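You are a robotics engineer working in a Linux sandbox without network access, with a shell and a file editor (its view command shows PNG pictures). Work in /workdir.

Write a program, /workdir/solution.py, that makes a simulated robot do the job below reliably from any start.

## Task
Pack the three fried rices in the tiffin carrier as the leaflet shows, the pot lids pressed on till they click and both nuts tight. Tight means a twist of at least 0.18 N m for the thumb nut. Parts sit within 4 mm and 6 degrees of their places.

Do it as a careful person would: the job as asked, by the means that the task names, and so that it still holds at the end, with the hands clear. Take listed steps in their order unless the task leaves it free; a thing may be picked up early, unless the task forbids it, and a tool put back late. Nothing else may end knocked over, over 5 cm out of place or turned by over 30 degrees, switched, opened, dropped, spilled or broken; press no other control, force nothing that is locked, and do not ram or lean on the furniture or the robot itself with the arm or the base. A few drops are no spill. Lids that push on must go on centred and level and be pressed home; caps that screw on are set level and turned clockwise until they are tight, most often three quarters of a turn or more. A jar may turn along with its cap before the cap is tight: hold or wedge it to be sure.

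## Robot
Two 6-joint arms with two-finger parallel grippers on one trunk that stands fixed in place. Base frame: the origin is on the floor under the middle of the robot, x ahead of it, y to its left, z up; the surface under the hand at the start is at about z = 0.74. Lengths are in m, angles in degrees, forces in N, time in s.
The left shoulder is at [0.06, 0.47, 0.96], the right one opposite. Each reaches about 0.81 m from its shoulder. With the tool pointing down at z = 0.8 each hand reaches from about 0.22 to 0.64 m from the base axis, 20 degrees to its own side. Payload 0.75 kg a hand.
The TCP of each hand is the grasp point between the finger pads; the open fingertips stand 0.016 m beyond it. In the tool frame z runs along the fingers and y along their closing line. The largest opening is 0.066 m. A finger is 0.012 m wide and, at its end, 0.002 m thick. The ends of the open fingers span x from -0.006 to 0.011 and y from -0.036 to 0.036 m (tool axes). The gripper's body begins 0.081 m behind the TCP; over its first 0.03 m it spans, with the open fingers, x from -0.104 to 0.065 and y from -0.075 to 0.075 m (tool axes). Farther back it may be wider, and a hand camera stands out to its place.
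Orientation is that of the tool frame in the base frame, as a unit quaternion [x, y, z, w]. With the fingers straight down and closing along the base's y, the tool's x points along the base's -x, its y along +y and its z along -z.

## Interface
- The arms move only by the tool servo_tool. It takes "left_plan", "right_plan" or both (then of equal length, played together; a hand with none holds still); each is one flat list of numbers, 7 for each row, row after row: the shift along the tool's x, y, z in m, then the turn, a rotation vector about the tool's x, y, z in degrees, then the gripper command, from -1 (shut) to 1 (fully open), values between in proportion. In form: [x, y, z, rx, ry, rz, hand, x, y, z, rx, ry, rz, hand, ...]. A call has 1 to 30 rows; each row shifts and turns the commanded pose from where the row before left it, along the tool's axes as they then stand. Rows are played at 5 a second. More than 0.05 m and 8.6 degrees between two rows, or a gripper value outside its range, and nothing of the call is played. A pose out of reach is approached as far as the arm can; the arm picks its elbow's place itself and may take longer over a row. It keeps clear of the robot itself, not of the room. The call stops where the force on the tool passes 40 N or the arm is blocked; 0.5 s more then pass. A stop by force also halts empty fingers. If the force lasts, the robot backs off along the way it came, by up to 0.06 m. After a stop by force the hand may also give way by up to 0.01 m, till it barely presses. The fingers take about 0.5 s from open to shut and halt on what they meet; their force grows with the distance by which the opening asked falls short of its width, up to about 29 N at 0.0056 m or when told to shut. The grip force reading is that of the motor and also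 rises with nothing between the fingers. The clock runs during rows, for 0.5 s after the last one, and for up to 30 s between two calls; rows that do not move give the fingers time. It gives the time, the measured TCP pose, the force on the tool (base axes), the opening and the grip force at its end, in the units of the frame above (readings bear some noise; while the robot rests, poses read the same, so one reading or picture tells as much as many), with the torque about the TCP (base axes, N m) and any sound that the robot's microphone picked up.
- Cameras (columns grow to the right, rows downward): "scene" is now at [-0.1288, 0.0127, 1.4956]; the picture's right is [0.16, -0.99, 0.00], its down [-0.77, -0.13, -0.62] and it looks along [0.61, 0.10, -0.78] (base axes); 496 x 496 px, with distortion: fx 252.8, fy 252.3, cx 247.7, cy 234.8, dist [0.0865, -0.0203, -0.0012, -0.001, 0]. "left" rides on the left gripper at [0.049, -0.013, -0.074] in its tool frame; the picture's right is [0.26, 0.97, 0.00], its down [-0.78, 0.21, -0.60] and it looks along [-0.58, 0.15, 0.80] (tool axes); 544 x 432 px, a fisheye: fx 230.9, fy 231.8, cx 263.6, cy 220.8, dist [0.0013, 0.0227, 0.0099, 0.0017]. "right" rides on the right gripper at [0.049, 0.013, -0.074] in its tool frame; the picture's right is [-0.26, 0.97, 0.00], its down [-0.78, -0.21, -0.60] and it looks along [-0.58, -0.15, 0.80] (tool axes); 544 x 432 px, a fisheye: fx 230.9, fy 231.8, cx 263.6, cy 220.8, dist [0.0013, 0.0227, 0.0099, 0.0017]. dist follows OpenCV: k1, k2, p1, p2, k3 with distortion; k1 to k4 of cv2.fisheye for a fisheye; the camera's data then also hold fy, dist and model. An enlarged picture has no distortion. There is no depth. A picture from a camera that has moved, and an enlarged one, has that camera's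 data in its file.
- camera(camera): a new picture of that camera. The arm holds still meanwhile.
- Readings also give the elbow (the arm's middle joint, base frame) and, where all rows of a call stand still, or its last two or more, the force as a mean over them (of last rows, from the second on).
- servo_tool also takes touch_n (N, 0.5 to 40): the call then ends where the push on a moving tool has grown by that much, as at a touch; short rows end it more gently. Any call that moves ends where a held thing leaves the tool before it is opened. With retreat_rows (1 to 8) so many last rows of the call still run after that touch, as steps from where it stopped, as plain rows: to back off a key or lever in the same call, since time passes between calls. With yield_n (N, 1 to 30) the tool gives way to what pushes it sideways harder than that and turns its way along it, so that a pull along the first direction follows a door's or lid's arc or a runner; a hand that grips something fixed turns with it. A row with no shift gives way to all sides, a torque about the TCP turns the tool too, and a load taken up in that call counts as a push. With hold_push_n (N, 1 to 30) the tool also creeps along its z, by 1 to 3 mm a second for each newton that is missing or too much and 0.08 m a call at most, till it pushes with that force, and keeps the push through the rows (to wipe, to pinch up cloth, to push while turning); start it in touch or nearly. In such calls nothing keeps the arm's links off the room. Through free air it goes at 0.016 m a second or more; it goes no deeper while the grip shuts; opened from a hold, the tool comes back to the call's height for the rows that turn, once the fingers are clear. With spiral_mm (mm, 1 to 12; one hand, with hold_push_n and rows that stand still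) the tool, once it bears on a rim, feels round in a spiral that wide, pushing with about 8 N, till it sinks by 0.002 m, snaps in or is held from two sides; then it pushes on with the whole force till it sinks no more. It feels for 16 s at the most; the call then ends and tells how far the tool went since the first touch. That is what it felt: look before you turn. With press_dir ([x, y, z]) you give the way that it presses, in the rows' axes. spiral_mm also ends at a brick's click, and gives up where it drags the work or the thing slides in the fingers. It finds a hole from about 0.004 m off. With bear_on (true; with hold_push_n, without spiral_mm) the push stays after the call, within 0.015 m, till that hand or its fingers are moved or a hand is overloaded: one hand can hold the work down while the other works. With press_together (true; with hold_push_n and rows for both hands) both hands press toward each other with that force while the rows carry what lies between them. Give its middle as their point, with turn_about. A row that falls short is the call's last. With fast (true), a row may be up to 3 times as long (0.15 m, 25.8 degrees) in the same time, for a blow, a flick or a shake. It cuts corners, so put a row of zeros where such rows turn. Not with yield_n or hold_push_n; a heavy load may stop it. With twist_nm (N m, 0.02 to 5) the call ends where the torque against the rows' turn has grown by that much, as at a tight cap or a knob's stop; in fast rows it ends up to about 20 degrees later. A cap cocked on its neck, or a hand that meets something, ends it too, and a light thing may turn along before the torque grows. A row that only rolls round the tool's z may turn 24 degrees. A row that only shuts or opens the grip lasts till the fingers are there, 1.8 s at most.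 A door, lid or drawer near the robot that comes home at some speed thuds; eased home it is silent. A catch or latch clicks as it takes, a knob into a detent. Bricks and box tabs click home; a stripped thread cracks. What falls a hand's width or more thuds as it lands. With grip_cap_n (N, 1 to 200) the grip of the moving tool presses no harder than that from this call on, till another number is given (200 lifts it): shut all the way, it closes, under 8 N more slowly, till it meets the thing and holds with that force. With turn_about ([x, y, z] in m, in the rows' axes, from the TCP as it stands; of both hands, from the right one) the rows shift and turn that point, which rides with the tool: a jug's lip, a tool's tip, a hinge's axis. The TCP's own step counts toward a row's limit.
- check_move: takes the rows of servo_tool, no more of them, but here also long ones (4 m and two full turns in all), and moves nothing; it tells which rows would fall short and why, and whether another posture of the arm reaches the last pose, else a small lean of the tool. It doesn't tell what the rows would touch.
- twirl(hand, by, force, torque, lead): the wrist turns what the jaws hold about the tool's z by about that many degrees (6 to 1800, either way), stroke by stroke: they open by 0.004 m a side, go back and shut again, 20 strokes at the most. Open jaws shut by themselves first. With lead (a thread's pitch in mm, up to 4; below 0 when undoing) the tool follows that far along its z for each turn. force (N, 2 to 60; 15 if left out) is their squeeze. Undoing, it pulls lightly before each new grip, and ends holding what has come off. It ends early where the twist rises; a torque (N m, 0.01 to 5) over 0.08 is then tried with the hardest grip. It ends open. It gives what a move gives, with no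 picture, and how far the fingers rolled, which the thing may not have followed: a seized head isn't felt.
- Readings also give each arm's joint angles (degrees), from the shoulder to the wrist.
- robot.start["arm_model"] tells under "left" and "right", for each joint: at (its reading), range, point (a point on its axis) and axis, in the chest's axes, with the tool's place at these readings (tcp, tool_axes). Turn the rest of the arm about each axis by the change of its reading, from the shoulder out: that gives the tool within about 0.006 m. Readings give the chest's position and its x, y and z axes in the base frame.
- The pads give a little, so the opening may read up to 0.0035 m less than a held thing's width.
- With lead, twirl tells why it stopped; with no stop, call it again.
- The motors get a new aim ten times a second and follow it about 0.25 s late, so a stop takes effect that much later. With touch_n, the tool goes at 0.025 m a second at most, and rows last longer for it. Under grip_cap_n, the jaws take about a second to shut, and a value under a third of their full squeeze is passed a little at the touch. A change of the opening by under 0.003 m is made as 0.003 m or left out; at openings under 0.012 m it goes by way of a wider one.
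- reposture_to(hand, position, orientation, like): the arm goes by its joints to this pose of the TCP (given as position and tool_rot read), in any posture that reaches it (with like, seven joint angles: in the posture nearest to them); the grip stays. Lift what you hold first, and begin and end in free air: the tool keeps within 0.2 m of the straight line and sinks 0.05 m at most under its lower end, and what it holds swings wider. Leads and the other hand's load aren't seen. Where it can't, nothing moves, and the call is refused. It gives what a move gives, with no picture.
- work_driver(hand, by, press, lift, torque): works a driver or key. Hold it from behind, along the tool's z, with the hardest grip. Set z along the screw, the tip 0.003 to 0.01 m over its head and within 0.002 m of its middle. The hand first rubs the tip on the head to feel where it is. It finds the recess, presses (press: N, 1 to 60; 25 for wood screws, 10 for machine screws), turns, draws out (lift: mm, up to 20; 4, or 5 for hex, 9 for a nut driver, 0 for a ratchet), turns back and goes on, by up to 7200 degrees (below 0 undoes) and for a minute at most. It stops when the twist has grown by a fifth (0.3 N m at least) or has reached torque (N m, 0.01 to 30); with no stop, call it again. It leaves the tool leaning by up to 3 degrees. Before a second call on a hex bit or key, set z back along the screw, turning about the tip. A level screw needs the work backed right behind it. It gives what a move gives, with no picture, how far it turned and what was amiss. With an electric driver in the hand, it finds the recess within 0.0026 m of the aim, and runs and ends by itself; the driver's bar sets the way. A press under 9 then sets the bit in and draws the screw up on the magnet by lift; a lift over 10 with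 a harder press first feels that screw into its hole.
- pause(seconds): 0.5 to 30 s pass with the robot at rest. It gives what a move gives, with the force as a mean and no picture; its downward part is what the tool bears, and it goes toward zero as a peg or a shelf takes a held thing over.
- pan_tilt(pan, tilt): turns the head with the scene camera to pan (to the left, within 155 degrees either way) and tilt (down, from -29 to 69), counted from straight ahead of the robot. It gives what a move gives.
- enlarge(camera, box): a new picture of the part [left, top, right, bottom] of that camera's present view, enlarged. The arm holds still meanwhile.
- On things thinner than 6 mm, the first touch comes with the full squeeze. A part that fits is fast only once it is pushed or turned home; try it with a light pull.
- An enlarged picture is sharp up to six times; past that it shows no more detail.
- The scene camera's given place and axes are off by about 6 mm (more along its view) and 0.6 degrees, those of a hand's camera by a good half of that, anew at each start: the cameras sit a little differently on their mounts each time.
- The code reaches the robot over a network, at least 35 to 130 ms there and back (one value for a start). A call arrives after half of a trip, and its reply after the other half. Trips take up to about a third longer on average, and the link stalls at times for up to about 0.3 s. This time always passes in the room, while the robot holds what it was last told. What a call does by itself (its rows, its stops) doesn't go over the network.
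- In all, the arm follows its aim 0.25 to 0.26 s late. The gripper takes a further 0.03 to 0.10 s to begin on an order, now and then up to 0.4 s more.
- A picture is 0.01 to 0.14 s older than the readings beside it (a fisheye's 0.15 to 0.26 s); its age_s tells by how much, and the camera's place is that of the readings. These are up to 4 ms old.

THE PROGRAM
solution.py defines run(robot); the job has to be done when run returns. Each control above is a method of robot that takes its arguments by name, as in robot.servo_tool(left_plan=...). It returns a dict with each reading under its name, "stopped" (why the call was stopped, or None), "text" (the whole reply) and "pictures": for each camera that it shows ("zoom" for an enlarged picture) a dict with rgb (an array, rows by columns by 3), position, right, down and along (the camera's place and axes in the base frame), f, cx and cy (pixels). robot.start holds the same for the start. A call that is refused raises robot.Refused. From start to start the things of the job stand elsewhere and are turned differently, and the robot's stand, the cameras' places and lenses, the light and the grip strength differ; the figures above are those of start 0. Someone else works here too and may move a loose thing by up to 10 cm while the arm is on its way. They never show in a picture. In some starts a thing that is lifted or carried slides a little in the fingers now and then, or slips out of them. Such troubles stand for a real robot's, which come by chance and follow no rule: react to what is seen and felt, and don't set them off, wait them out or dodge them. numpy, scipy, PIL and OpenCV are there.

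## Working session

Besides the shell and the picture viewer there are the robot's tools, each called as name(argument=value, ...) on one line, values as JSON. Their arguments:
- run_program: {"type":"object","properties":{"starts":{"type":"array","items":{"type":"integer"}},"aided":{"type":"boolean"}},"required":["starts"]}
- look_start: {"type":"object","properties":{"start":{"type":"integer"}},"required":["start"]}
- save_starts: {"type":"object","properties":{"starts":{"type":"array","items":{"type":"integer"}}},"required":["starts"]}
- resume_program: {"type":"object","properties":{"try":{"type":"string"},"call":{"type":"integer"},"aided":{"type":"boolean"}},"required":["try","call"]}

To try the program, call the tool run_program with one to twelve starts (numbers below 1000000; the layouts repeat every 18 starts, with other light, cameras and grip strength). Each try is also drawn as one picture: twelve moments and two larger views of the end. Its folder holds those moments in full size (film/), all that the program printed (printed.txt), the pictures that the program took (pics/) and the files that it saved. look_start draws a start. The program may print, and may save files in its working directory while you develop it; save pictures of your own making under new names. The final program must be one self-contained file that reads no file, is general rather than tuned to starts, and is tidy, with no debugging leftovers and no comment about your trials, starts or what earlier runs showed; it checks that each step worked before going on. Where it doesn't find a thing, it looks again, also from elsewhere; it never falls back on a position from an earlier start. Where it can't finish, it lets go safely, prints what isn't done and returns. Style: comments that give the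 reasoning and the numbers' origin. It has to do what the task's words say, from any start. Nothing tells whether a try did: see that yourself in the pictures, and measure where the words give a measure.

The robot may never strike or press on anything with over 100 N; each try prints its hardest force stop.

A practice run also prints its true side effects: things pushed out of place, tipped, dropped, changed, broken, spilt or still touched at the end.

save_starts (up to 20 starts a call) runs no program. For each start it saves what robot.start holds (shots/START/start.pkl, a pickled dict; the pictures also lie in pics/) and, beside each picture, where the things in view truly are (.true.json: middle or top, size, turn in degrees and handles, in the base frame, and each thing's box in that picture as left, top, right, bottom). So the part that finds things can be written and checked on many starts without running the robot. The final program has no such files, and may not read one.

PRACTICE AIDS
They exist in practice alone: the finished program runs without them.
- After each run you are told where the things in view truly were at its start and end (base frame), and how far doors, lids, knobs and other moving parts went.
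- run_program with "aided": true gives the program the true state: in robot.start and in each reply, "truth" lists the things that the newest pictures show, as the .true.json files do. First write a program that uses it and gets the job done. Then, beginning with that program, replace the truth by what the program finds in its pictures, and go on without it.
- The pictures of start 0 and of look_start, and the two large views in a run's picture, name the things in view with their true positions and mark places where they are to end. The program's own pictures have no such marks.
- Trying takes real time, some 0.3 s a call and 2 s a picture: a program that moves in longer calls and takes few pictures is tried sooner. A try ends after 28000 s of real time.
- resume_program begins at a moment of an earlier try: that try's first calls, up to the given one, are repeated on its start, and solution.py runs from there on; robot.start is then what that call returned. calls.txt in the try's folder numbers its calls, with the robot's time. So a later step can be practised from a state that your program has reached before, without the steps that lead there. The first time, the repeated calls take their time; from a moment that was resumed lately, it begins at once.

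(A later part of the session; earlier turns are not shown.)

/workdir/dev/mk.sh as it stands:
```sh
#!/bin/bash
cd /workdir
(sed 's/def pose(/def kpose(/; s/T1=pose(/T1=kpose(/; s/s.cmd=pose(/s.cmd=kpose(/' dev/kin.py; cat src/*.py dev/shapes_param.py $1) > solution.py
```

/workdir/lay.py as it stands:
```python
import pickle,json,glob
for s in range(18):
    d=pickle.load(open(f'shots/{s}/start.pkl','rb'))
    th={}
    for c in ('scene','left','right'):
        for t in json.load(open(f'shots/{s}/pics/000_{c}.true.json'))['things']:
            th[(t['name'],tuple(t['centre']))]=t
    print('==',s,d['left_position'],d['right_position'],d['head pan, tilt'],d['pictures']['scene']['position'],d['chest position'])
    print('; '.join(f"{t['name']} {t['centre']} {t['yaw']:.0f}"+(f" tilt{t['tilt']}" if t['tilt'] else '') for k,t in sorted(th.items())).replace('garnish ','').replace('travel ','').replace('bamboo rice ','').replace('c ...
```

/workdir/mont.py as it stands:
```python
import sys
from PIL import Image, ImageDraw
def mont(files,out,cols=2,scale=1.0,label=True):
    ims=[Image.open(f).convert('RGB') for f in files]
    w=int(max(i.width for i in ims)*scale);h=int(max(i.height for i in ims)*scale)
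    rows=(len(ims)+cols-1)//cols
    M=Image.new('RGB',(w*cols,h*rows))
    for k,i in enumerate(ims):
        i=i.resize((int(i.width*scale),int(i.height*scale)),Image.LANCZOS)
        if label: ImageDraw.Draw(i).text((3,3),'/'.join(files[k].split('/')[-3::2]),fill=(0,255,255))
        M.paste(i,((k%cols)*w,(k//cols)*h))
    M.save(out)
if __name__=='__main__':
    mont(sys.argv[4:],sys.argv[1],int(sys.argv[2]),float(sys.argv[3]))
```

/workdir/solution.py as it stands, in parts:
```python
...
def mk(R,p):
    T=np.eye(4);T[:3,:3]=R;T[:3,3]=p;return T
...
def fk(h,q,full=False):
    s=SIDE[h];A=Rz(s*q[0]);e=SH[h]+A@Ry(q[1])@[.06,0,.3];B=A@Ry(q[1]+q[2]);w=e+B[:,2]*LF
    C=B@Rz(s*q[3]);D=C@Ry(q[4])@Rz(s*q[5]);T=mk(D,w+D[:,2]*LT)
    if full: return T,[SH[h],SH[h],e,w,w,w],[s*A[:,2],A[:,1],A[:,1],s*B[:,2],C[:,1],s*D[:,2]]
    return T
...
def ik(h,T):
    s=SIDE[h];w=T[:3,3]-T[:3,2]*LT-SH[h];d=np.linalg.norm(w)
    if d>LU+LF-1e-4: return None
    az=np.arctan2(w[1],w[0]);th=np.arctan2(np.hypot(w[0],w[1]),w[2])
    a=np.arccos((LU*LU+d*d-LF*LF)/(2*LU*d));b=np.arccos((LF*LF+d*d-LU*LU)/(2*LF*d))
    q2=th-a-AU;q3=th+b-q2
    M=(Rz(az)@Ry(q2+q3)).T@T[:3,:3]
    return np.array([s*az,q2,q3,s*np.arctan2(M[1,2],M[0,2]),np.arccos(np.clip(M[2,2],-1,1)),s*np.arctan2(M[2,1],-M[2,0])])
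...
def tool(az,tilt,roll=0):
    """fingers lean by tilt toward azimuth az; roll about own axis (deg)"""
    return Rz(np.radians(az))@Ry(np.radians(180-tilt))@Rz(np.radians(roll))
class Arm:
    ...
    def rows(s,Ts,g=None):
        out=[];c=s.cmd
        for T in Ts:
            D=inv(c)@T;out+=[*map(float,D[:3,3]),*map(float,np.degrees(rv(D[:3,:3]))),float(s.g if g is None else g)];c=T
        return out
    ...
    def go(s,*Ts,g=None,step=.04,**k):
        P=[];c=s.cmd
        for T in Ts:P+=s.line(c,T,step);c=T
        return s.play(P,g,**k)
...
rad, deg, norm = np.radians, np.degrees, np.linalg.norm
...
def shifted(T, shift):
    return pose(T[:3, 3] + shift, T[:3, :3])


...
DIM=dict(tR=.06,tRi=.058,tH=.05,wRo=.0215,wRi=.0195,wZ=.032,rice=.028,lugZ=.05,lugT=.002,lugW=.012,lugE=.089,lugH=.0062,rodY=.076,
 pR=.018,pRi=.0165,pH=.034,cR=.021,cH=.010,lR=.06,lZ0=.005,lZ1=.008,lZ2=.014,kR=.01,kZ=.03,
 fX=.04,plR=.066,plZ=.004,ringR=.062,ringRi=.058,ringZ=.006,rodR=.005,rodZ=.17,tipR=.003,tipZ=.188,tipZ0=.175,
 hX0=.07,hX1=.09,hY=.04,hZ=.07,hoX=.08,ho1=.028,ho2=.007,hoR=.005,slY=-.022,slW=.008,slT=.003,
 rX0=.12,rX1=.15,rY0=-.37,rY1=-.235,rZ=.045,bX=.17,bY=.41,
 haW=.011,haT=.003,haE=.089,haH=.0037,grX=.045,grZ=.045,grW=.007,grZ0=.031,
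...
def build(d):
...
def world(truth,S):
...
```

View /workdir/start0/pics/000_scene.png

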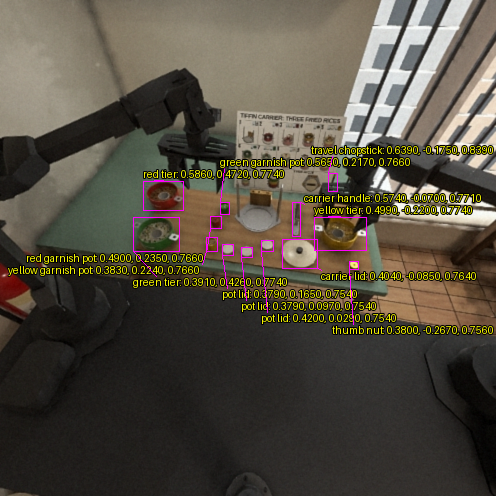

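View /workdir/tmp/f_left.png

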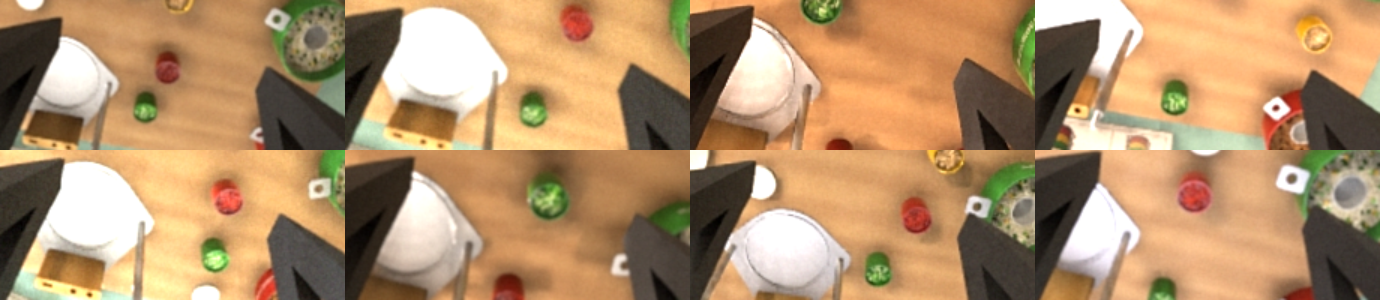

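```bash
cd /workdir && python mont.py tmp/a.png 3 1 runs/005_start3/pics/006_zoom.png runs/005_start3/pics/007_zoom.png runs/005_start3/pics/008_zoom.png runs/005_start3/pics/010_left.png runs/005_start3/pics/012_zoom.png runs/005_start3/pics/018_zoom.png runs/005_start3/pics/022_zoom.png runs/005_start3/pics/033_zoom.png runs/005_start3/pics/039_zoom.png; python lay.py | head -40
```

```text
== 0 [0.3014, 0.1866, 1.1117] [0.3214, -0.1489, 1.0166] [9.3, 51.5] [-0.1288  0.0127  1.4956] [0.0001, -0.0002, 0.9599]
paddle [0.637, -0.275, 0.824] -90 tilt1; handle [0.574, -0.07, 0.771] 0; lid [0.404, -0.085, 0.764] -90; green pot [0.565, 0.217, 0.766] -128; green tier [0.391, 0.426, 0.774] 78; pot lid [0.379, 0.097, 0.754] -90; pot lid [0.379, 0.165, 0.754] -90; pot lid [0.42, 0.029, 0.754] 111; red pot [0.49, 0.235, 0.766] -166; red tier [0.586, 0.472, 0.774] 73; nut [0.38, -0.267, 0.756] 1; nut [0.683, -0.332, 0.749] 151 tilt15; chopstick [0.639, -0.225, 0.839] -90; chopstick [0.639, -0.175, 0.839] -90; yellow pot [0.383, 0.224, 0.766] 116; yellow tier [0.499, -0.22, 0.774] -90
== 1 [0.2776, 0.0839, 1.0674] [0.3713, -0.1918, 1.0195] [1.8, 60.1] [-0.1376  0.0022  1.4845] [-0.0001, 0.0, 0.9601]
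paddle [0.537, -0.325, 0.824] -90 tilt1; handle [0.474, -0.12, 0.771] 0; lid [0.304, -0.135, 0.764] -90; green pot [0.475, 0.166, 0.766] -170; green tier [0.28, 0.343, 0.774] -132; pot lid [0.279, 0.047, 0.754] -90; pot lid [0.279, 0.115, 0.754] -90; pot lid [0.309, -0.012, 0.754] -13; red pot [0.346, 0.176, 0.766] 47; red tier [0.526, 0.403, 0.774] 176; nut [0.243, -0.35, 0.756] 142; nut [0.297, -0.372, 0.756] -146; chopstick [0.539, -0.275, 0.839] -90; chopstick [0.539, -0.225, 0.839] -90; yellow pot [0.219, 0.176, 0.762] -85 tilt20; yellow tier [0.399, -0.27, 0.774] -90
== 2 [0.336, 0.1125, 0.9852] [0.3289, -0.1304, 0.9862] [6.8, 56.9] [-0.1343  0.0087  1.4883] [0.0002, -0.0, 0.9601]
paddle [0.587, -0.325, 0.824] -90 tilt1; handle [0.524, -0.12, 0.771] 0; lid [0.354, -0.135, 0.764] -90; green pot [0.39, 0.1, 0.766] 48; green tier [0.361, 0.356, 0.774] 9; pot lid [0.294, 0.02, 0.754] -93; pot lid [0.329, 0.115, 0.754] -90; pot lid [0.375, -0.016, 0.754] -56; red pot [0.573, 0.161, 0.766] -14; red tier [0.575, 0.349, 0.774] -95; nut [0.276, -0.33, 0.751] -57 tilt47; nut [0.335, -0.235, 0.756] 37; chopstick [0.589, -0.275, 0.839] -90; chopstick [0.589, -0.225, 0.839] -90; yellow pot [0.306, 0.173, 0.766] -169; yellow tier [0.449, -0.27, 0.774] -90
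== 3 [0.3152, 0.162, 1.0638] [0.3162, -0.16, 1.0893] [7.3, 49.4] [-0.1262  0.0104  1.4986] [0.0001, 0.0002, 0.96]
paddle [0.537, -0.325, 0.824] -90 tilt1; handle [0.493, -0.1, 0.771] 179; lid [0.304, -0.135, 0.764] -90; green pot [0.518, 0.176, 0.766] -112; green tier [0.264, 0.353, 0.774] 71; pot lid [0.279, -0.021, 0.754] -90; pot lid [0.279, 0.047, 0.754] -90; pot lid [0.314, 0.12, 0.754] 47; red pot [0.354, 0.19, 0.766] -90; red tier [0.531, 0.365, 0.774] 57; nut [0.297, -0.35, 0.756] -2; tiffin frame [0.458, 0.03, 0.843] -90; chopstick [0.539, -0.275, 0.839] -90; chopstick [0.539, -0.225, 0.839] -90; yellow pot [0.39, 0.321, 0.766] 83; yellow tier [0.399, -0.27, 0.774] -90
== 4 [0.2629, 0.1228, 1.0723] [0.3393, -0.1013, 1.0313] [8.4, 62.7] [-0.1416  0.0096  1.4813] [-0.0002, -0.0001, 0.9602]
paddle [0.537, -0.275, 0.824] -90 tilt1; handle [0.474, -0.07, 0.771] 0; lid [0.304, -0.085, 0.764] -90; green pot [0.455, 0.261, 0.766] -176; green tier [0.274, 0.405, 0.774] -60; pot lid [0.248, 0.033, 0.754] -16; pot lid [0.327, 0.076, 0.754] 78; pot lid [0.536, 0.281, 0.754] -165; red pot [0.369, 0.244, 0.766] 11; red tier [0.49, 0.41, 0.774] -5; nut [0.227, -0.288, 0.752] 25 tilt52; nut [0.242, -0.213, 0.756] -27; chopstick [0.539, -0.225, 0.839] -90; chopstick [0.539, -0.175, 0.839] -90; yellow pot [0.272, 0.202, 0.766] 118; yellow tier [0.399, -0.22, 0.774] -90
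== 5 [0.337, 0.1085, 0.9851] [0.2708, -0.1039, 1.0613] [2.2, 43.9] [-0.1207  0.0033  1.5065] [-0.0001, 0.0001, 0.96]
paddle [0.587, -0.325, 0.824] -90 tilt1; handle [0.524, -0.12, 0.771] 0; lid [0.354, -0.135, 0.764] -90; green pot [0.411, 0.164, 0.766] -166; green tier [0.431, 0.331, 0.774] -77; pot lid [0.285, 0.046, 0.754] -4; pot lid [0.329, -0.021, 0.754] -90; pot lid [0.352, 0.047, 0.754] -75; red pot [0.536, 0.162, 0.766] -43; red tier [0.636, 0.334, 0.773] -4 tilt8; nut [0.313, -0.334, 0.756] -160; tiffin board [0.454, 0.03, 0.767] -90; chopstick [0.589, -0.275, 0.839] -90; chopstick [0.589, -0.225, 0.839] -90; yellow pot [0.348, 0.135, 0.766] -67; yellow tier [0.449, -0.27, 0.774] -90
== 6 [0.2747, 0.0939, 1.0674] [0.3639, -0.2064, 1.0186] [3.0, 51.8] [-0.1281  0.0042  1.4952] [0.0001, -0.0, 0.96]
paddle [0.587, -0.325, 0.824] -90 tilt1; handle [0.524, -0.12, 0.771] 0; lid [0.354, -0.135, 0.764] -90; green pot [0.491, 0.158, 0.766] 85; green tier [0.369, 0.33, 0.774] -90; pot lid [0.335, -0.247, 0.754] -60; pot lid [0.393, -0.007, 0.754] -90; pot lid [0.602, 0.168, 0.754] 141; red pot [0.404, 0.19, 0.766] -90; red tier [0.559, 0.425, 0.774] 55; nut [0.294, -0.348, 0.756] -136; nut [0.346, -0.372, 0.756] -5; chopstick [0.589, -0.275, 0.839] -90; chopstick [0.589, -0.225, 0.839] -90; yellow pot [0.321, 0.207, 0.766] -90; yellow tier [0.449, -0.27, 0.774] -90
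== 7 [0.323, 0.1442, 1.0221] [0.3185, -0.1548, 1.0289] [1.5, 52.1] [-0.1284  0.0021  1.4948] [-0.0, 0.0, 0.9601]
paddle [0.587, -0.325, 0.824] -90 tilt1; handle [0.524, -0.12, 0.771] 0; lid [0.354, -0.135, 0.764] -90; green pot [0.563, 0.163, 0.766] -5; green tier [0.369, 0.33, 0.774] -90; pot lid [0.281, -0.02, 0.753] 102 tilt26; pot lid [0.358, 0.165, 0.754] 163; pot lid [0.36, 0.019, 0.754] 31; red pot [0.417, 0.169, 0.766] -96; red tier [0.568, 0.372, 0.774] 60; nut [0.327, -0.389, 0.749] 119 tilt15; nut [0.554, -0.347, 0.756] -71; chopstick [0.589, -0.275, 0.839] -90; chopstick [0.589, -0.225, 0.839] -90; yellow pot [0.293, 0.194, 0.766] -150; yellow tier [0.449, -0.27, 0.774] -90
== 8 [0.4473, 0.3017, 1.015] [0.3595, -0.6766, 1.0477] [11.8, 41.7] [-0.1206  0.018   1.5099] [-0.0, -0.0, 0.9599]
paddle [0.637, -0.225, 0.824] -90 tilt1; handle [0.574, -0.02, 0.771] 0; lid [0.404, -0.035, 0.764] -90; green pot [0.57, 0.26, 0.766] -20; green tier [0.418, 0.451, 0.774] -96; pot lid [0.35, 0.141, 0.754] 119; pot lid [0.379, 0.079, 0.754] -90; pot lid [0.42, 0.221, 0.754] -119; red pot [0.454, 0.29, 0.766] -90; red tier [0.586, 0.459, 0.774] 79; nut [0.395, -0.287, 0.752] 108 tilt53; nut [0.609, -0.289, 0.749] -152 tilt15; chopstick [0.639, -0.175, 0.839] -90; chopstick [0.639, -0.125, 0.839] -90; yellow pot [0.399, 0.291, 0.766] 82; yellow tier [0.499, -0.17, 0.774] -90
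== 9 [0.3831, 0.1672, 0.9859] [0.3998, -0.208, 0.9857] [3.7, 50.5] [-0.1268  0.0052  1.497 ] [-0.0, 0.0, 0.96]
paddle [0.637, -0.325, 0.824] -90 tilt1; handle [0.574, -0.12, 0.771] 0; lid [0.404, -0.135, 0.764] -90; green pot [0.568, 0.157, 0.766] -3; green tier [0.408, 0.399, 0.774] 98; pot lid [0.327, 0.125, 0.752] 92 tilt20; pot lid [0.367, 0.064, 0.754] -166; pot lid [0.432, 0.074, 0.754] 107; red pot [0.454, 0.19, 0.766] -90; red tier [0.623, 0.349, 0.774] -2; nut [0.334, -0.386, 0.752] 29 tilt51; nut [0.407, -0.368, 0.756] -93; chopstick [0.639, -0.275, 0.839] -90; chopstick [0.639, -0.225, 0.839] -90; yellow pot [0.517, 0.222, 0.766] 123; yellow tier [0.499, -0.27, 0.774] -90
== 10 [0.2629, 0.1234, 1.082] [0.2661, -0.1148, 1.0774] [7.2, 55.9] [-0.1331  0.0094  1.4897] [-0.0, 0.0001, 0.9599]
paddle [0.587, -0.325, 0.824] -90 tilt1; handle [0.524, -0.12, 0.771] 0; lid [0.354, -0.135, 0.764] -90; green pot [0.459, 0.19, 0.766] 108; green tier [0.36, 0.386, 0.774] 167; pot lid [0.329, -0.021, 0.754] -90; pot lid [0.329, 0.115, 0.754] -90; pot lid [0.383, 0.039, 0.754] -70; red pot [0.404, 0.19, 0.766] -90; red tier [0.616, 0.369, 0.774] -171; nut [0.275, 0.02, 0.749] -145 tilt15; nut [0.324, -0.271, 0.756] 139; chopstick [0.589, -0.275, 0.839] -90; chopstick [0.589, -0.225, 0.839] -90; yellow pot [0.304, 0.201, 0.766] 46; yellow tier [0.449, -0.27, 0.774] -90
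== 11 [0.3824, 0.1681, 0.9854] [0.3761, -0.1814, 0.9854] [9.3, 46.3] [-0.1238  0.0137  1.503 ] [0.0001, 0.0001, 0.96]
paddle [0.637, -0.275, 0.824] -90 tilt1; handle [0.574, -0.07, 0.771] 0; lid [0.404, -0.085, 0.764] -90; green pot [0.555, 0.23, 0.766] -144; green tier [0.412, 0.415, 0.774] -116; pot lid [0.34, 0.035, 0.754] -74; pot lid [0.344, 0.121, 0.754] -65; pot lid [0.417, 0.087, 0.754] 176; red pot [0.473, 0.253, 0.766] 79; red tier [0.627, 0.412, 0.774] 70; nut [0.328, -0.243, 0.752] 118 tilt57; nut [0.382, -0.344, 0.754] 7 tilt90; chopstick [0.639, -0.225, 0.839] -90; chopstick [0.639, -0.175, 0.839] -90; yellow pot [0.319, 0.233, 0.762] 65 tilt20; yellow tier [0.499, -0.22, 0.774] -90
== 12 [0.3186, 0.1552, 1.0413] [0.333, -0.1194, 0.9858] [10.1, 59.9] [-0.1383  0.0122  1.4846] [-0.0001, 0.0002, 0.9601]
paddle [0.537, -0.275, 0.824] -90 tilt1; handle [0.491, -0.201, 0.771] 88; lid [0.304, -0.085, 0.764] -90; green pot [0.511, 0.252, 0.766] -101; green tier [0.301, 0.403, 0.774] 65; pot lid [0.23, 0.032, 0.753] -85 tilt23; pot lid [0.25, 0.15, 0.754] -115; pot lid [0.258, 0.233, 0.754] 52; red pot [0.347, 0.224, 0.766] 66; red tier [0.489, 0.38, 0.774] -90; nut [0.225, -0.187, 0.751] 117 tilt46; nut [0.235, -0.246, 0.756] 166; chopstick [0.539, -0.225, 0.839] -90; chopstick [0.539, -0.175, 0.839] -90; yellow pot [0.336, 0.103, 0.766] 64; yellow tier [0.399, -0.22, 0.774] -90
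== 13 [0.3671, 0.265, 1.0132] [0.3409, -0.0953, 0.985] [9.2, 43.2] [-0.1211  0.0138  1.5076] [-0.0, -0.0001, 0.96]
paddle [0.587, -0.275, 0.824] -90 tilt1; handle [0.524, -0.07, 0.771] 0; lid [0.354, -0.085, 0.764] -90; green pot [0.553, 0.217, 0.766] 146; green tier [0.346, 0.457, 0.774] 121; pot lid [0.315, 0.18, 0.754] -52; pot lid [0.36, 0.038, 0.754] -176; pot lid [0.376, 0.111, 0.754] 29; red pot [0.393, 0.253, 0.766] -128; red tier [0.584, 0.434, 0.774] 79; nut [0.275, -0.319, 0.749] 95 tilt15; nut [0.356, -0.196, 0.756] -171; chopstick [0.589, -0.225, 0.839] -90; chopstick [0.589, -0.175, 0.839] -90; yellow pot [0.29, 0.294, 0.766] 139; yellow tier [0.449, -0.22, 0.774] -90
== 14 [0.3367, 0.1113, 1.0205] [0.261, -0.1262, 1.0906] [6.5, 47.9] [-0.1247  0.0094  1.5007] [-0.0, 0.0, 0.96]
paddle [0.587, -0.325, 0.824] -90 tilt1; handle [0.538, -0.121, 0.771] 169; lid [0.354, -0.135, 0.764] -90; green pot [0.536, 0.207, 0.766] 0; green tier [0.34, 0.397, 0.774] 130; pot lid [0.297, 0.153, 0.754] 59; pot lid [0.304, 0.019, 0.754] 100; pot lid [0.375, -0.015, 0.754] 23; red pot [0.414, 0.19, 0.766] -21; red tier [0.599, 0.357, 0.774] 174; nut [0.276, -0.267, 0.751] -162 tilt45; nut [0.309, -0.363, 0.756] -33; chopstick [0.589, -0.275, 0.839] -90; chopstick [0.589, -0.225, 0.839] -90; yellow pot [0.386, 0.106, 0.766] -77; yellow tier [0.449, -0.27, 0.774] -90
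== 15 [0.3493, 0.2309, 1.0681] [0.28, -0.0768, 1.0507] [17.3, 58.2] [-0.1385  0.0214  1.4867] [-0.0001, -0.0001, 0.9601]
paddle [0.587, -0.225, 0.824] -90 tilt1; handle [0.524, -0.02, 0.771] 0; lid [0.354, -0.035, 0.764] -90; green pot [0.479, 0.29, 0.766] -90; green tier [0.345, 0.495, 0.774] 80; pot lid [0.288, 0.213, 0.754] -11; pot lid [0.329, 0.079, 0.754] -90; pot lid [0.366, 0.179, 0.754] 17; red pot [0.564, 0.267, 0.766] -16; red tier [0.561, 0.468, 0.774] 28; nut [0.318, -0.256, 0.756] 104; nut [0.354, -0.205, 0.756] 74; chopstick [0.589, -0.175, 0.839] -90; chopstick [0.589, -0.125, 0.839] -90; yellow pot [0.364, 0.333, 0.766] 74; yellow tier [0.449, -0.17, 0.774] -90
== 16 [0.3189, 0.1539, 1.0162] [0.2771, -0.0853, 1.0597] [6.4, 56.0] [-0.1332  0.0083  1.4895] [0.0001, -0.0002, 0.9597]
paddle [0.587, -0.325, 0.824] -90 tilt1; handle [0.524, -0.12, 0.771] 0; lid [0.354, -0.135, 0.764] -90; green pot [0.44, 0.202, 0.766] 142; green tier [0.371, 0.411, 0.774] 94; pot lid [0.279, 0.19, 0.753] 141 tilt22; pot lid [0.363, -0.011, 0.754] 143; pot lid [0.389, 0.067, 0.754] 111; red pot [0.539, 0.185, 0.766] 82; red tier [0.629, 0.369, 0.773] -74 tilt9; nut [0.294, -0.33, 0.756] -118; nut [0.356, -0.387, 0.751] 114 tilt51; chopstick [0.589, -0.275, 0.839] -90; chopstick [0.589, -0.225, 0.839] -90; yellow pot [0.481, 0.284, 0.766] -137; yellow tier [0.449, -0.27, 0.774] -90
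== 17 [0.3263, 0.1395, 1.0571] [0.3158, -0.1612, 1.1075] [6.7, 52.7] [-0.1296  0.009   1.4939] [0.0, 0.0, 0.9601]
paddle [0.537, -0.325, 0.824] -90 tilt1; handle [0.474, -0.12, 0.771] 0; lid [0.304, -0.135, 0.764] -90; green pot [0.476, 0.162, 0.766] -87; green tier [0.299, 0.382, 0.774] 25; pot lid [0.268, 0.068, 0.754] 101; pot lid [0.279, -0.021, 0.754] -90; pot lid [0.425, 0.225, 0.754] -39; red pot [0.34, 0.131, 0.766] -169; red tier [0.584, 0.341, 0.773] -4 tilt9; nut [0.252, -0.379, 0.756] -164; nut [0.489, -0.326, 0.756] 162; chopstick [0.539, -0.275, 0.839] -90; chopstick [0.539, -0.225, 0.839] -90; yellow pot [0.279, 0.19, 0.766] -90; yellow tier [0.399, -0.27, 0.774] -90
```

View /workdir/tmp/a.png

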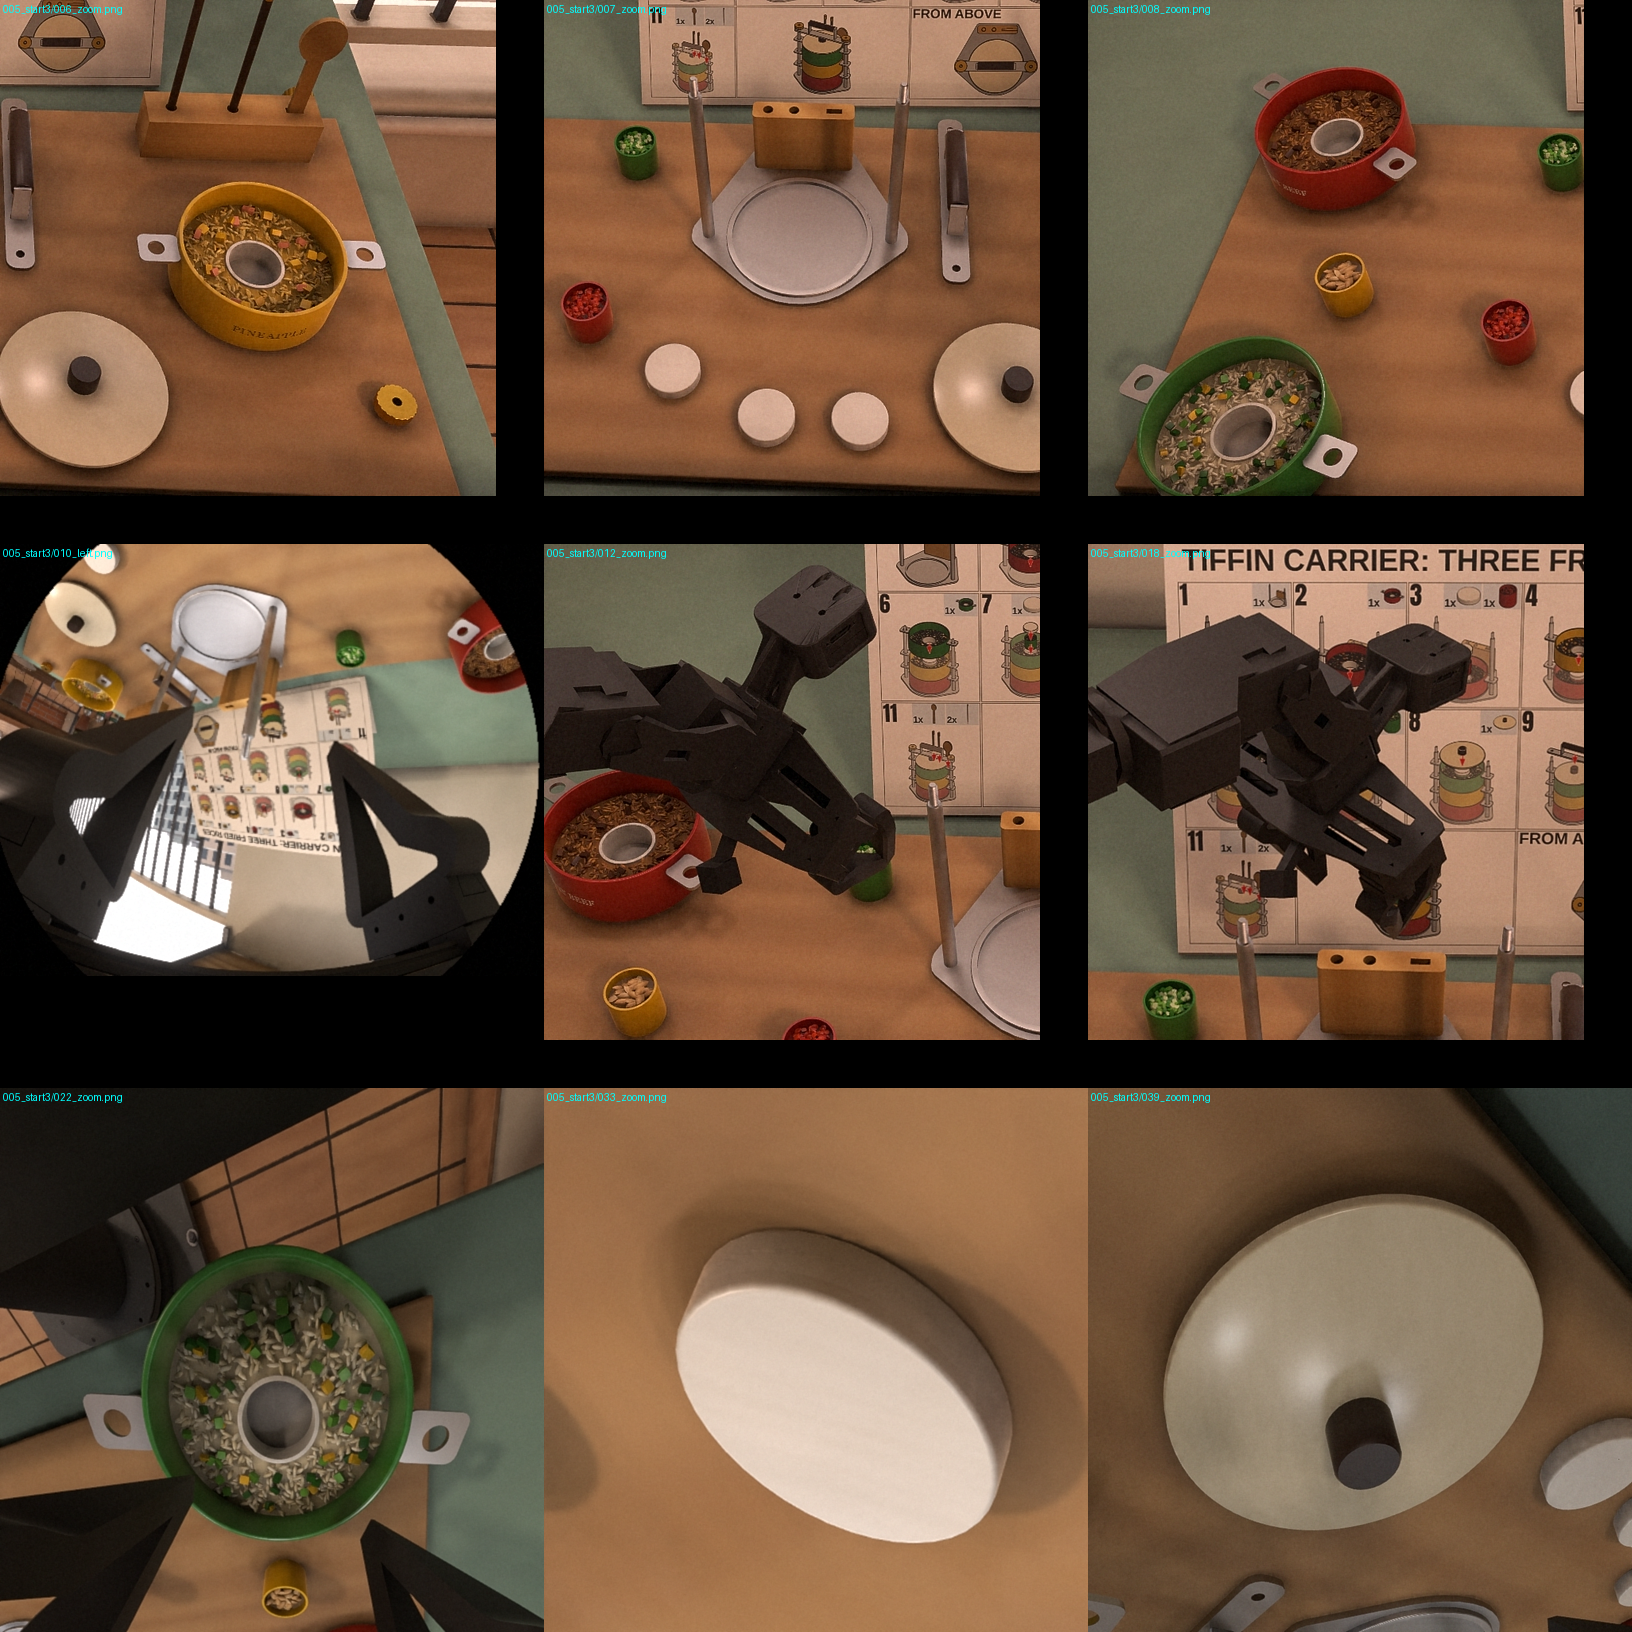

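```bash
cd /workdir && cat > dev/e4.py <<'EOF'
def run(robot):
    L=Arm(robot,'left');R=Arm(robot,'right');log=[];t0=time.time()
    W=world(robot.start['truth'],build(DIM));F=W[-1].p
    def rec(tag,r,**k):
        log.append((tag,L.cmd.copy(),R.cmd.copy(),r,k));return r
    rec('start',robot.start)
    x=robot.start['left_position'][0]
    mode=int(np.argmin(np.abs(x-np.array([.336,.2747,.2629,.3367]))+np.abs(robot.start['left_position'][2]-np.array([.9852,1.0674,1.082,1.0205]))))
    def both(a,b,g=None):
        if g is not None: L.g=R.g=g
        r=robot.servo_tool(left_plan=L.rows(a),right_plan=R.rows(b));L.cmd=a[-1];R.cmd=b[-1];L.last=R.last=r
        if r['stopped'] or 'reach' in r['text']:print(r['text'][-200:])
        return r
    TL=mk(tool(-40,12),[.40,.25,.93]);TR=mk(tool(40,12),[.38,-.2,.93])
    for A,T in((L,TL),(R,TR)):
        U=A.cmd.copy();U[2,3]=max(U[2,3],1.02);A.go(U,shifted(T,[0,0,.08]),T)
    qL=ik('left',TL);qR=ik('right',TR)
    def step(ds,**k):
        r=both([fk('left',qL+rad(d)) for d in ds],[fk('right',qR+rad(d)) for d in ds])
        rec('move',r,ds=np.array(ds),**k);pics()
    def pics():
        for h in('left','right'): rec('pic',robot.camera(camera=h),read=L.last,h=h)
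    for g in(1,.3,-.4,-1):
        both([L.cmd],[R.cmd],g)
        for h in('left','right'):
            rec('fing',robot.camera(camera=h),read=L.last,h=h)
            rec('fzoom',robot.enlarge(camera=h,box=[150,100,380,330]),read=L.last,h=h)
    both([L.cmd],[R.cmd],1)
    one=np.ones(6);rng=np.random.default_rng(mode)
    if mode==0:
        for v in np.r_[np.arange(0,2.6,.25),np.arange(2.25,-2.6,-.25),np.arange(-2.25,1.1,.25)]: step([one*v])
    elif mode==1:
        d=np.zeros(6)
        for i in range(44):
            d=d*.8+rng.standard_normal(6)*(1.2 if i%3==0 else .5);step([d])
    elif mode==2:
        for v in(4,-4,0):
            step([one*v])
            for s in(1,3,8,20):
                L.last=rec('pause',robot.pause(seconds=s));pics()
        B=np.array([.6,1.2,.8,.6,.6,.6])
        for i in range(14):
            d=rng.standard_normal(6)*1.5
            step([d+B*a for a in(2,-2,1.7,-1.7,1.4,-1.4,1.1,-1.1,.8,-.8,.5,-.5,0)],kind='ring')
        for i in range(10):
            d=rng.standard_normal(6)*1.5
            step([d-3,d-3,d-2,d-1,d],kind='one')
    else:
        d=np.zeros(6)
        for j in range(6):
            for v in(2.5,1.5,1,.5,-2.5,-1,0):
                d=np.zeros(6);d[j]=v;step([d])
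    pickle.dump(log,open('log.pkl','wb'))
    print('t',time.time()-t0)
EOF
dev/mk.sh dev/e4.py && python -c "import ast;ast.parse(open('solution.py').read())"
```

```text
(no output)
```

run_program(starts=[2,6,10,14], aided=true)

```text
start 2: the program ran to its end; ended at 50 s after 158 calls; force stops 0; side effects: none; picture: runs/006_start2/film.png
truly, at the start (base frame, m): red tier middle [0.575, 0.349, 0.774], turned -95.0 degrees; red garnish pot middle [0.573, 0.161, 0.766], turned -14.0 degrees; yellow tier middle [0.449, -0.27, 0.774], turned -90.0 degrees; yellow garnish pot middle [0.306, 0.173, 0.766], turned -169.0 degrees; green tier middle [0.361, 0.356, 0.774], turned 9.0 degrees; green garnish pot middle [0.39, 0.1, 0.766], turned 48.0 degrees; carrier lid middle [0.354, -0.135, 0.764], turned -90.0 degrees; carrier handle middle [0.524, -0.12, 0.771], turned 0.0 degrees; travel chopstick middle [0.589, -0.225, 0.839], turned -90.0 degrees; travel chopstick middle [0.589, -0.275, 0.839], turned -90.0 degrees; bamboo rice paddle middle [0.587, -0.325, 0.824], turned -90.0 degrees; pot lid middle [0.329, 0.115, 0.754], turned -90.0 degrees; pot lid middle [0.294, 0.02, 0.754], turned -93.0 degrees; pot lid middle [0.375, -0.016, 0.754], turned -56.0 degrees; thumb nut middle [0.335, -0.235, 0.756], turned 37.0 degrees; thumb nut middle [0.276, -0.33, 0.751], turned -57.0 degrees
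truly, at the end (base frame, m): red tier middle [0.575, 0.349, 0.774], turned -95.0 degrees; red garnish pot middle [0.573, 0.161, 0.766], turned -14.0 degrees; yellow tier middle [0.449, -0.27, 0.774], turned -90.0 degrees; yellow garnish pot middle [0.306, 0.173, 0.766], turned -169.0 degrees; green tier middle [0.361, 0.356, 0.774], turned 9.0 degrees; green garnish pot middle [0.39, 0.1, 0.766], turned 48.0 degrees; carrier lid middle [0.354, -0.135, 0.764], turned -90.0 degrees; carrier handle middle [0.524, -0.12, 0.771], turned 0.0 degrees; travel chopstick middle [0.589, -0.225, 0.839], turned -90.0 degrees; travel chopstick middle [0.589, -0.275, 0.839], turned -90.0 degrees; bamboo rice paddle middle [0.587, -0.325, 0.824], turned -90.0 degrees; pot lid middle [0.329, 0.115, 0.754], turned -90.0 degrees; pot lid middle [0.294, 0.02, 0.754], turned -93.0 degrees; pot lid middle [0.375, -0.016, 0.754], turned -56.0 degrees; thumb nut middle [0.335, -0.235, 0.756], turned 37.0 degrees; thumb nut middle [0.276, -0.33, 0.751], turned -57.0 degrees
t 245.35604047775269

start 6: the program ran to its end; ended at 63 s after 155 calls; force stops 0; side effects: none; picture: runs/006_start6/film.png
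truly, at the start (base frame, m): red tier middle [0.559, 0.425, 0.774], turned 55.0 degrees; red garnish pot middle [0.404, 0.19, 0.766], turned -90.0 degrees; yellow tier middle [0.449, -0.27, 0.774], turned -90.0 degrees; yellow garnish pot middle [0.321, 0.207, 0.766], turned -90.0 degrees; green tier middle [0.369, 0.33, 0.774], turned -90.0 degrees; green garnish pot middle [0.491, 0.158, 0.766], turned 85.0 degrees; carrier lid middle [0.354, -0.135, 0.764], turned -90.0 degrees; carrier handle middle [0.524, -0.12, 0.771], turned 0.0 degrees; travel chopstick middle [0.589, -0.225, 0.839], turned -90.0 degrees; travel chopstick middle [0.589, -0.275, 0.839], turned -90.0 degrees; bamboo rice paddle middle [0.587, -0.325, 0.824], turned -90.0 degrees; pot lid middle [0.602, 0.168, 0.754], turned 141.0 degrees; pot lid middle [0.393, -0.007, 0.754], turned -90.0 degrees; pot lid middle [0.335, -0.247, 0.754], turned -60.0 degrees; thumb nut middle [0.346, -0.372, 0.756], turned -5.0 degrees; thumb nut middle [0.294, -0.348, 0.756], turned -136.0 degrees
truly, at the end (base frame, m): red tier middle [0.559, 0.425, 0.774], turned 55.0 degrees; red garnish pot middle [0.404, 0.19, 0.766], turned -90.0 degrees; yellow tier middle [0.449, -0.27, 0.774], turned -90.0 degrees; yellow garnish pot middle [0.321, 0.207, 0.766], turned -90.0 degrees; green tier middle [0.369, 0.33, 0.774], turned -90.0 degrees; green garnish pot middle [0.491, 0.158, 0.766], turned 85.0 degrees; carrier lid middle [0.354, -0.135, 0.764], turned -90.0 degrees; carrier handle middle [0.524, -0.12, 0.771], turned 0.0 degrees; travel chopstick middle [0.589, -0.225, 0.839], turned -90.0 degrees; travel chopstick middle [0.589, -0.275, 0.839], turned -90.0 degrees; bamboo rice paddle middle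 [0.587, -0.325, 0.824], turned -90.0 degrees; pot lid middle [0.602, 0.168, 0.754], turned 141.0 degrees; pot lid middle [0.393, -0.007, 0.754], turned -90.0 degrees; pot lid middle [0.335, -0.247, 0.754], turned -60.0 degrees; thumb nut middle [0.346, -0.372, 0.756], turned -5.0 degrees; thumb nut middle [0.294, -0.348, 0.756], turned -136.0 degrees
t 252.52022767066956

start 10: the program crashed; ended at 11 s after 24 calls; force stops 0; side effects: none; picture: runs/006_start10/film.png
truly, at the start (base frame, m): red tier middle [0.616, 0.369, 0.774], turned -171.0 degrees; red garnish pot middle [0.404, 0.19, 0.766], turned -90.0 degrees; yellow tier middle [0.449, -0.27, 0.774], turned -90.0 degrees; yellow garnish pot middle [0.304, 0.201, 0.766], turned 46.0 degrees; green tier middle [0.36, 0.386, 0.774], turned 167.0 degrees; green garnish pot middle [0.459, 0.19, 0.766], turned 108.0 degrees; carrier lid middle [0.354, -0.135, 0.764], turned -90.0 degrees; carrier handle middle [0.524, -0.12, 0.771], turned 0.0 degrees; travel chopstick middle [0.589, -0.225, 0.839], turned -90.0 degrees; travel chopstick middle [0.589, -0.275, 0.839], turned -90.0 degrees; bamboo rice paddle middle [0.587, -0.325, 0.824], turned -90.0 degrees; pot lid middle [0.329, 0.115, 0.754], turned -90.0 degrees; pot lid middle [0.383, 0.039, 0.754], turned -70.0 degrees; pot lid middle [0.329, -0.021, 0.754], turned -90.0 degrees; thumb nut middle [0.275, 0.02, 0.749], turned -145.0 degrees; thumb nut middle [0.324, -0.271, 0.756], turned 139.0 degrees
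truly, at the end (base frame, m): red tier middle [0.616, 0.369, 0.774], turned -171.0 degrees; red garnish pot middle [0.404, 0.19, 0.766], turned -90.0 degrees; yellow tier middle [0.449, -0.27, 0.774], turned -90.0 degrees; yellow garnish pot middle [0.304, 0.201, 0.766], turned 46.0 degrees; green tier middle [0.36, 0.386, 0.774], turned 167.0 degrees; green garnish pot middle [0.459, 0.19, 0.766], turned 108.0 degrees; carrier lid middle [0.354, -0.135, 0.764], turned -90.0 degrees; carrier handle middle [0.524, -0.12, 0.771], turned 0.0 degrees; travel chopstick middle [0.589, -0.225, 0.839], turned -90.0 degrees; travel chopstick middle [0.589, -0.275, 0.839], turned -90.0 degrees; bamboo rice paddle middle [0.587, -0.325, 0.824], turned -90.0 degrees; pot lid middle [0.329, 0.115, 0.754], turned -90.0 degrees; pot lid middle [0.383, 0.039, 0.754], turned -70.0 degrees; pot lid middle [0.329, -0.021, 0.754], turned -90.0 degrees; thumb nut middle [0.275, 0.02, 0.749], turned -145.0 degrees; thumb nut middle [0.324, -0.271, 0.756], turned 139.0 degrees
Traceback (most recent call last):
  File "solution.py", line 670, in run
    step([one*v])
    ~~~~^^^^^^^^^
  File "solution.py", line 651, in step
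    r=both([fk('left',qL+rad(d)) for d in ds],[fk('right',qR+rad(d)) for d in ds])
  File "solution.py", line 643, in both
    r=robot.servo_tool(left_plan=L.rows(a),right_plan=R.rows(b));L.cmd=a[-1];R.cmd=b[-1];L.last=R.last=r
Refused: row 1 steps farther than a row can; nothing moved

start 14: the program ran to its end; ended at 52 s after 149 calls; force stops 0; side effects: none; picture: runs/006_start14/film.png
truly, at the start (base frame, m): red tier middle [0.599, 0.357, 0.774], turned 174.0 degrees; red garnish pot middle [0.414, 0.19, 0.766], turned -21.0 degrees; yellow tier middle [0.449, -0.27, 0.774], turned -90.0 degrees; yellow garnish pot middle [0.386, 0.106, 0.766], turned -77.0 degrees; green tier middle [0.34, 0.397, 0.774], turned 130.0 degrees; green garnish pot middle [0.536, 0.207, 0.766], turned 0.0 degrees; carrier lid middle [0.354, -0.135, 0.764], turned -90.0 degrees; carrier handle middle [0.538, -0.121, 0.771], turned 169.0 degrees; travel chopstick middle [0.589, -0.225, 0.839], turned -90.0 degrees; travel chopstick middle [0.589, -0.275, 0.839], turned -90.0 degrees; bamboo rice paddle middle [0.587, -0.325, 0.824], turned -90.0 degrees; pot lid middle [0.297, 0.153, 0.754], turned 59.0 degrees; pot lid middle [0.304, 0.019, 0.754], turned 100.0 degrees; pot lid middle [0.375, -0.015, 0.754], turned 23.0 degrees; thumb nut middle [0.276, -0.267, 0.751], turned -162.0 degrees; thumb nut middle [0.309, -0.363, 0.756], turned -33.0 degrees
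truly, at the end (base frame, m): red tier middle [0.599, 0.357, 0.774], turned 174.0 degrees; red garnish pot middle [0.414, 0.19, 0.766], turned -21.0 degrees; yellow tier middle [0.449, -0.27, 0.774], turned -90.0 degrees; yellow garnish pot middle [0.386, 0.106, 0.766], turned -77.0 degrees; green tier middle [0.34, 0.397, 0.774], turned 130.0 degrees; green garnish pot middle [0.536, 0.207, 0.766], turned 0.0 degrees; carrier lid middle [0.354, -0.135, 0.764], turned -90.0 degrees; carrier handle middle [0.538, -0.121, 0.771], turned 169.0 degrees; travel chopstick middle [0.589, -0.225, 0.839], turned -90.0 degrees; travel chopstick middle [0.589, -0.275, 0.839], turned -90.0 degrees; bamboo rice paddle middle [0.587, -0.325, 0.824], turned -90.0 degrees; pot lid middle [0.297, 0.153, 0.754], turned 59.0 degrees; pot lid middle [0.304, 0.019, 0.754], turned 100.0 degrees; pot lid middle [0.375, -0.015, 0.754], turned 23.0 degrees; thumb nut middle [0.276, -0.267, 0.751], turned -162.0 degrees; thumb nut middle [0.309, -0.363, 0.756], turned -33.0 degrees
t 237.29310727119446
```

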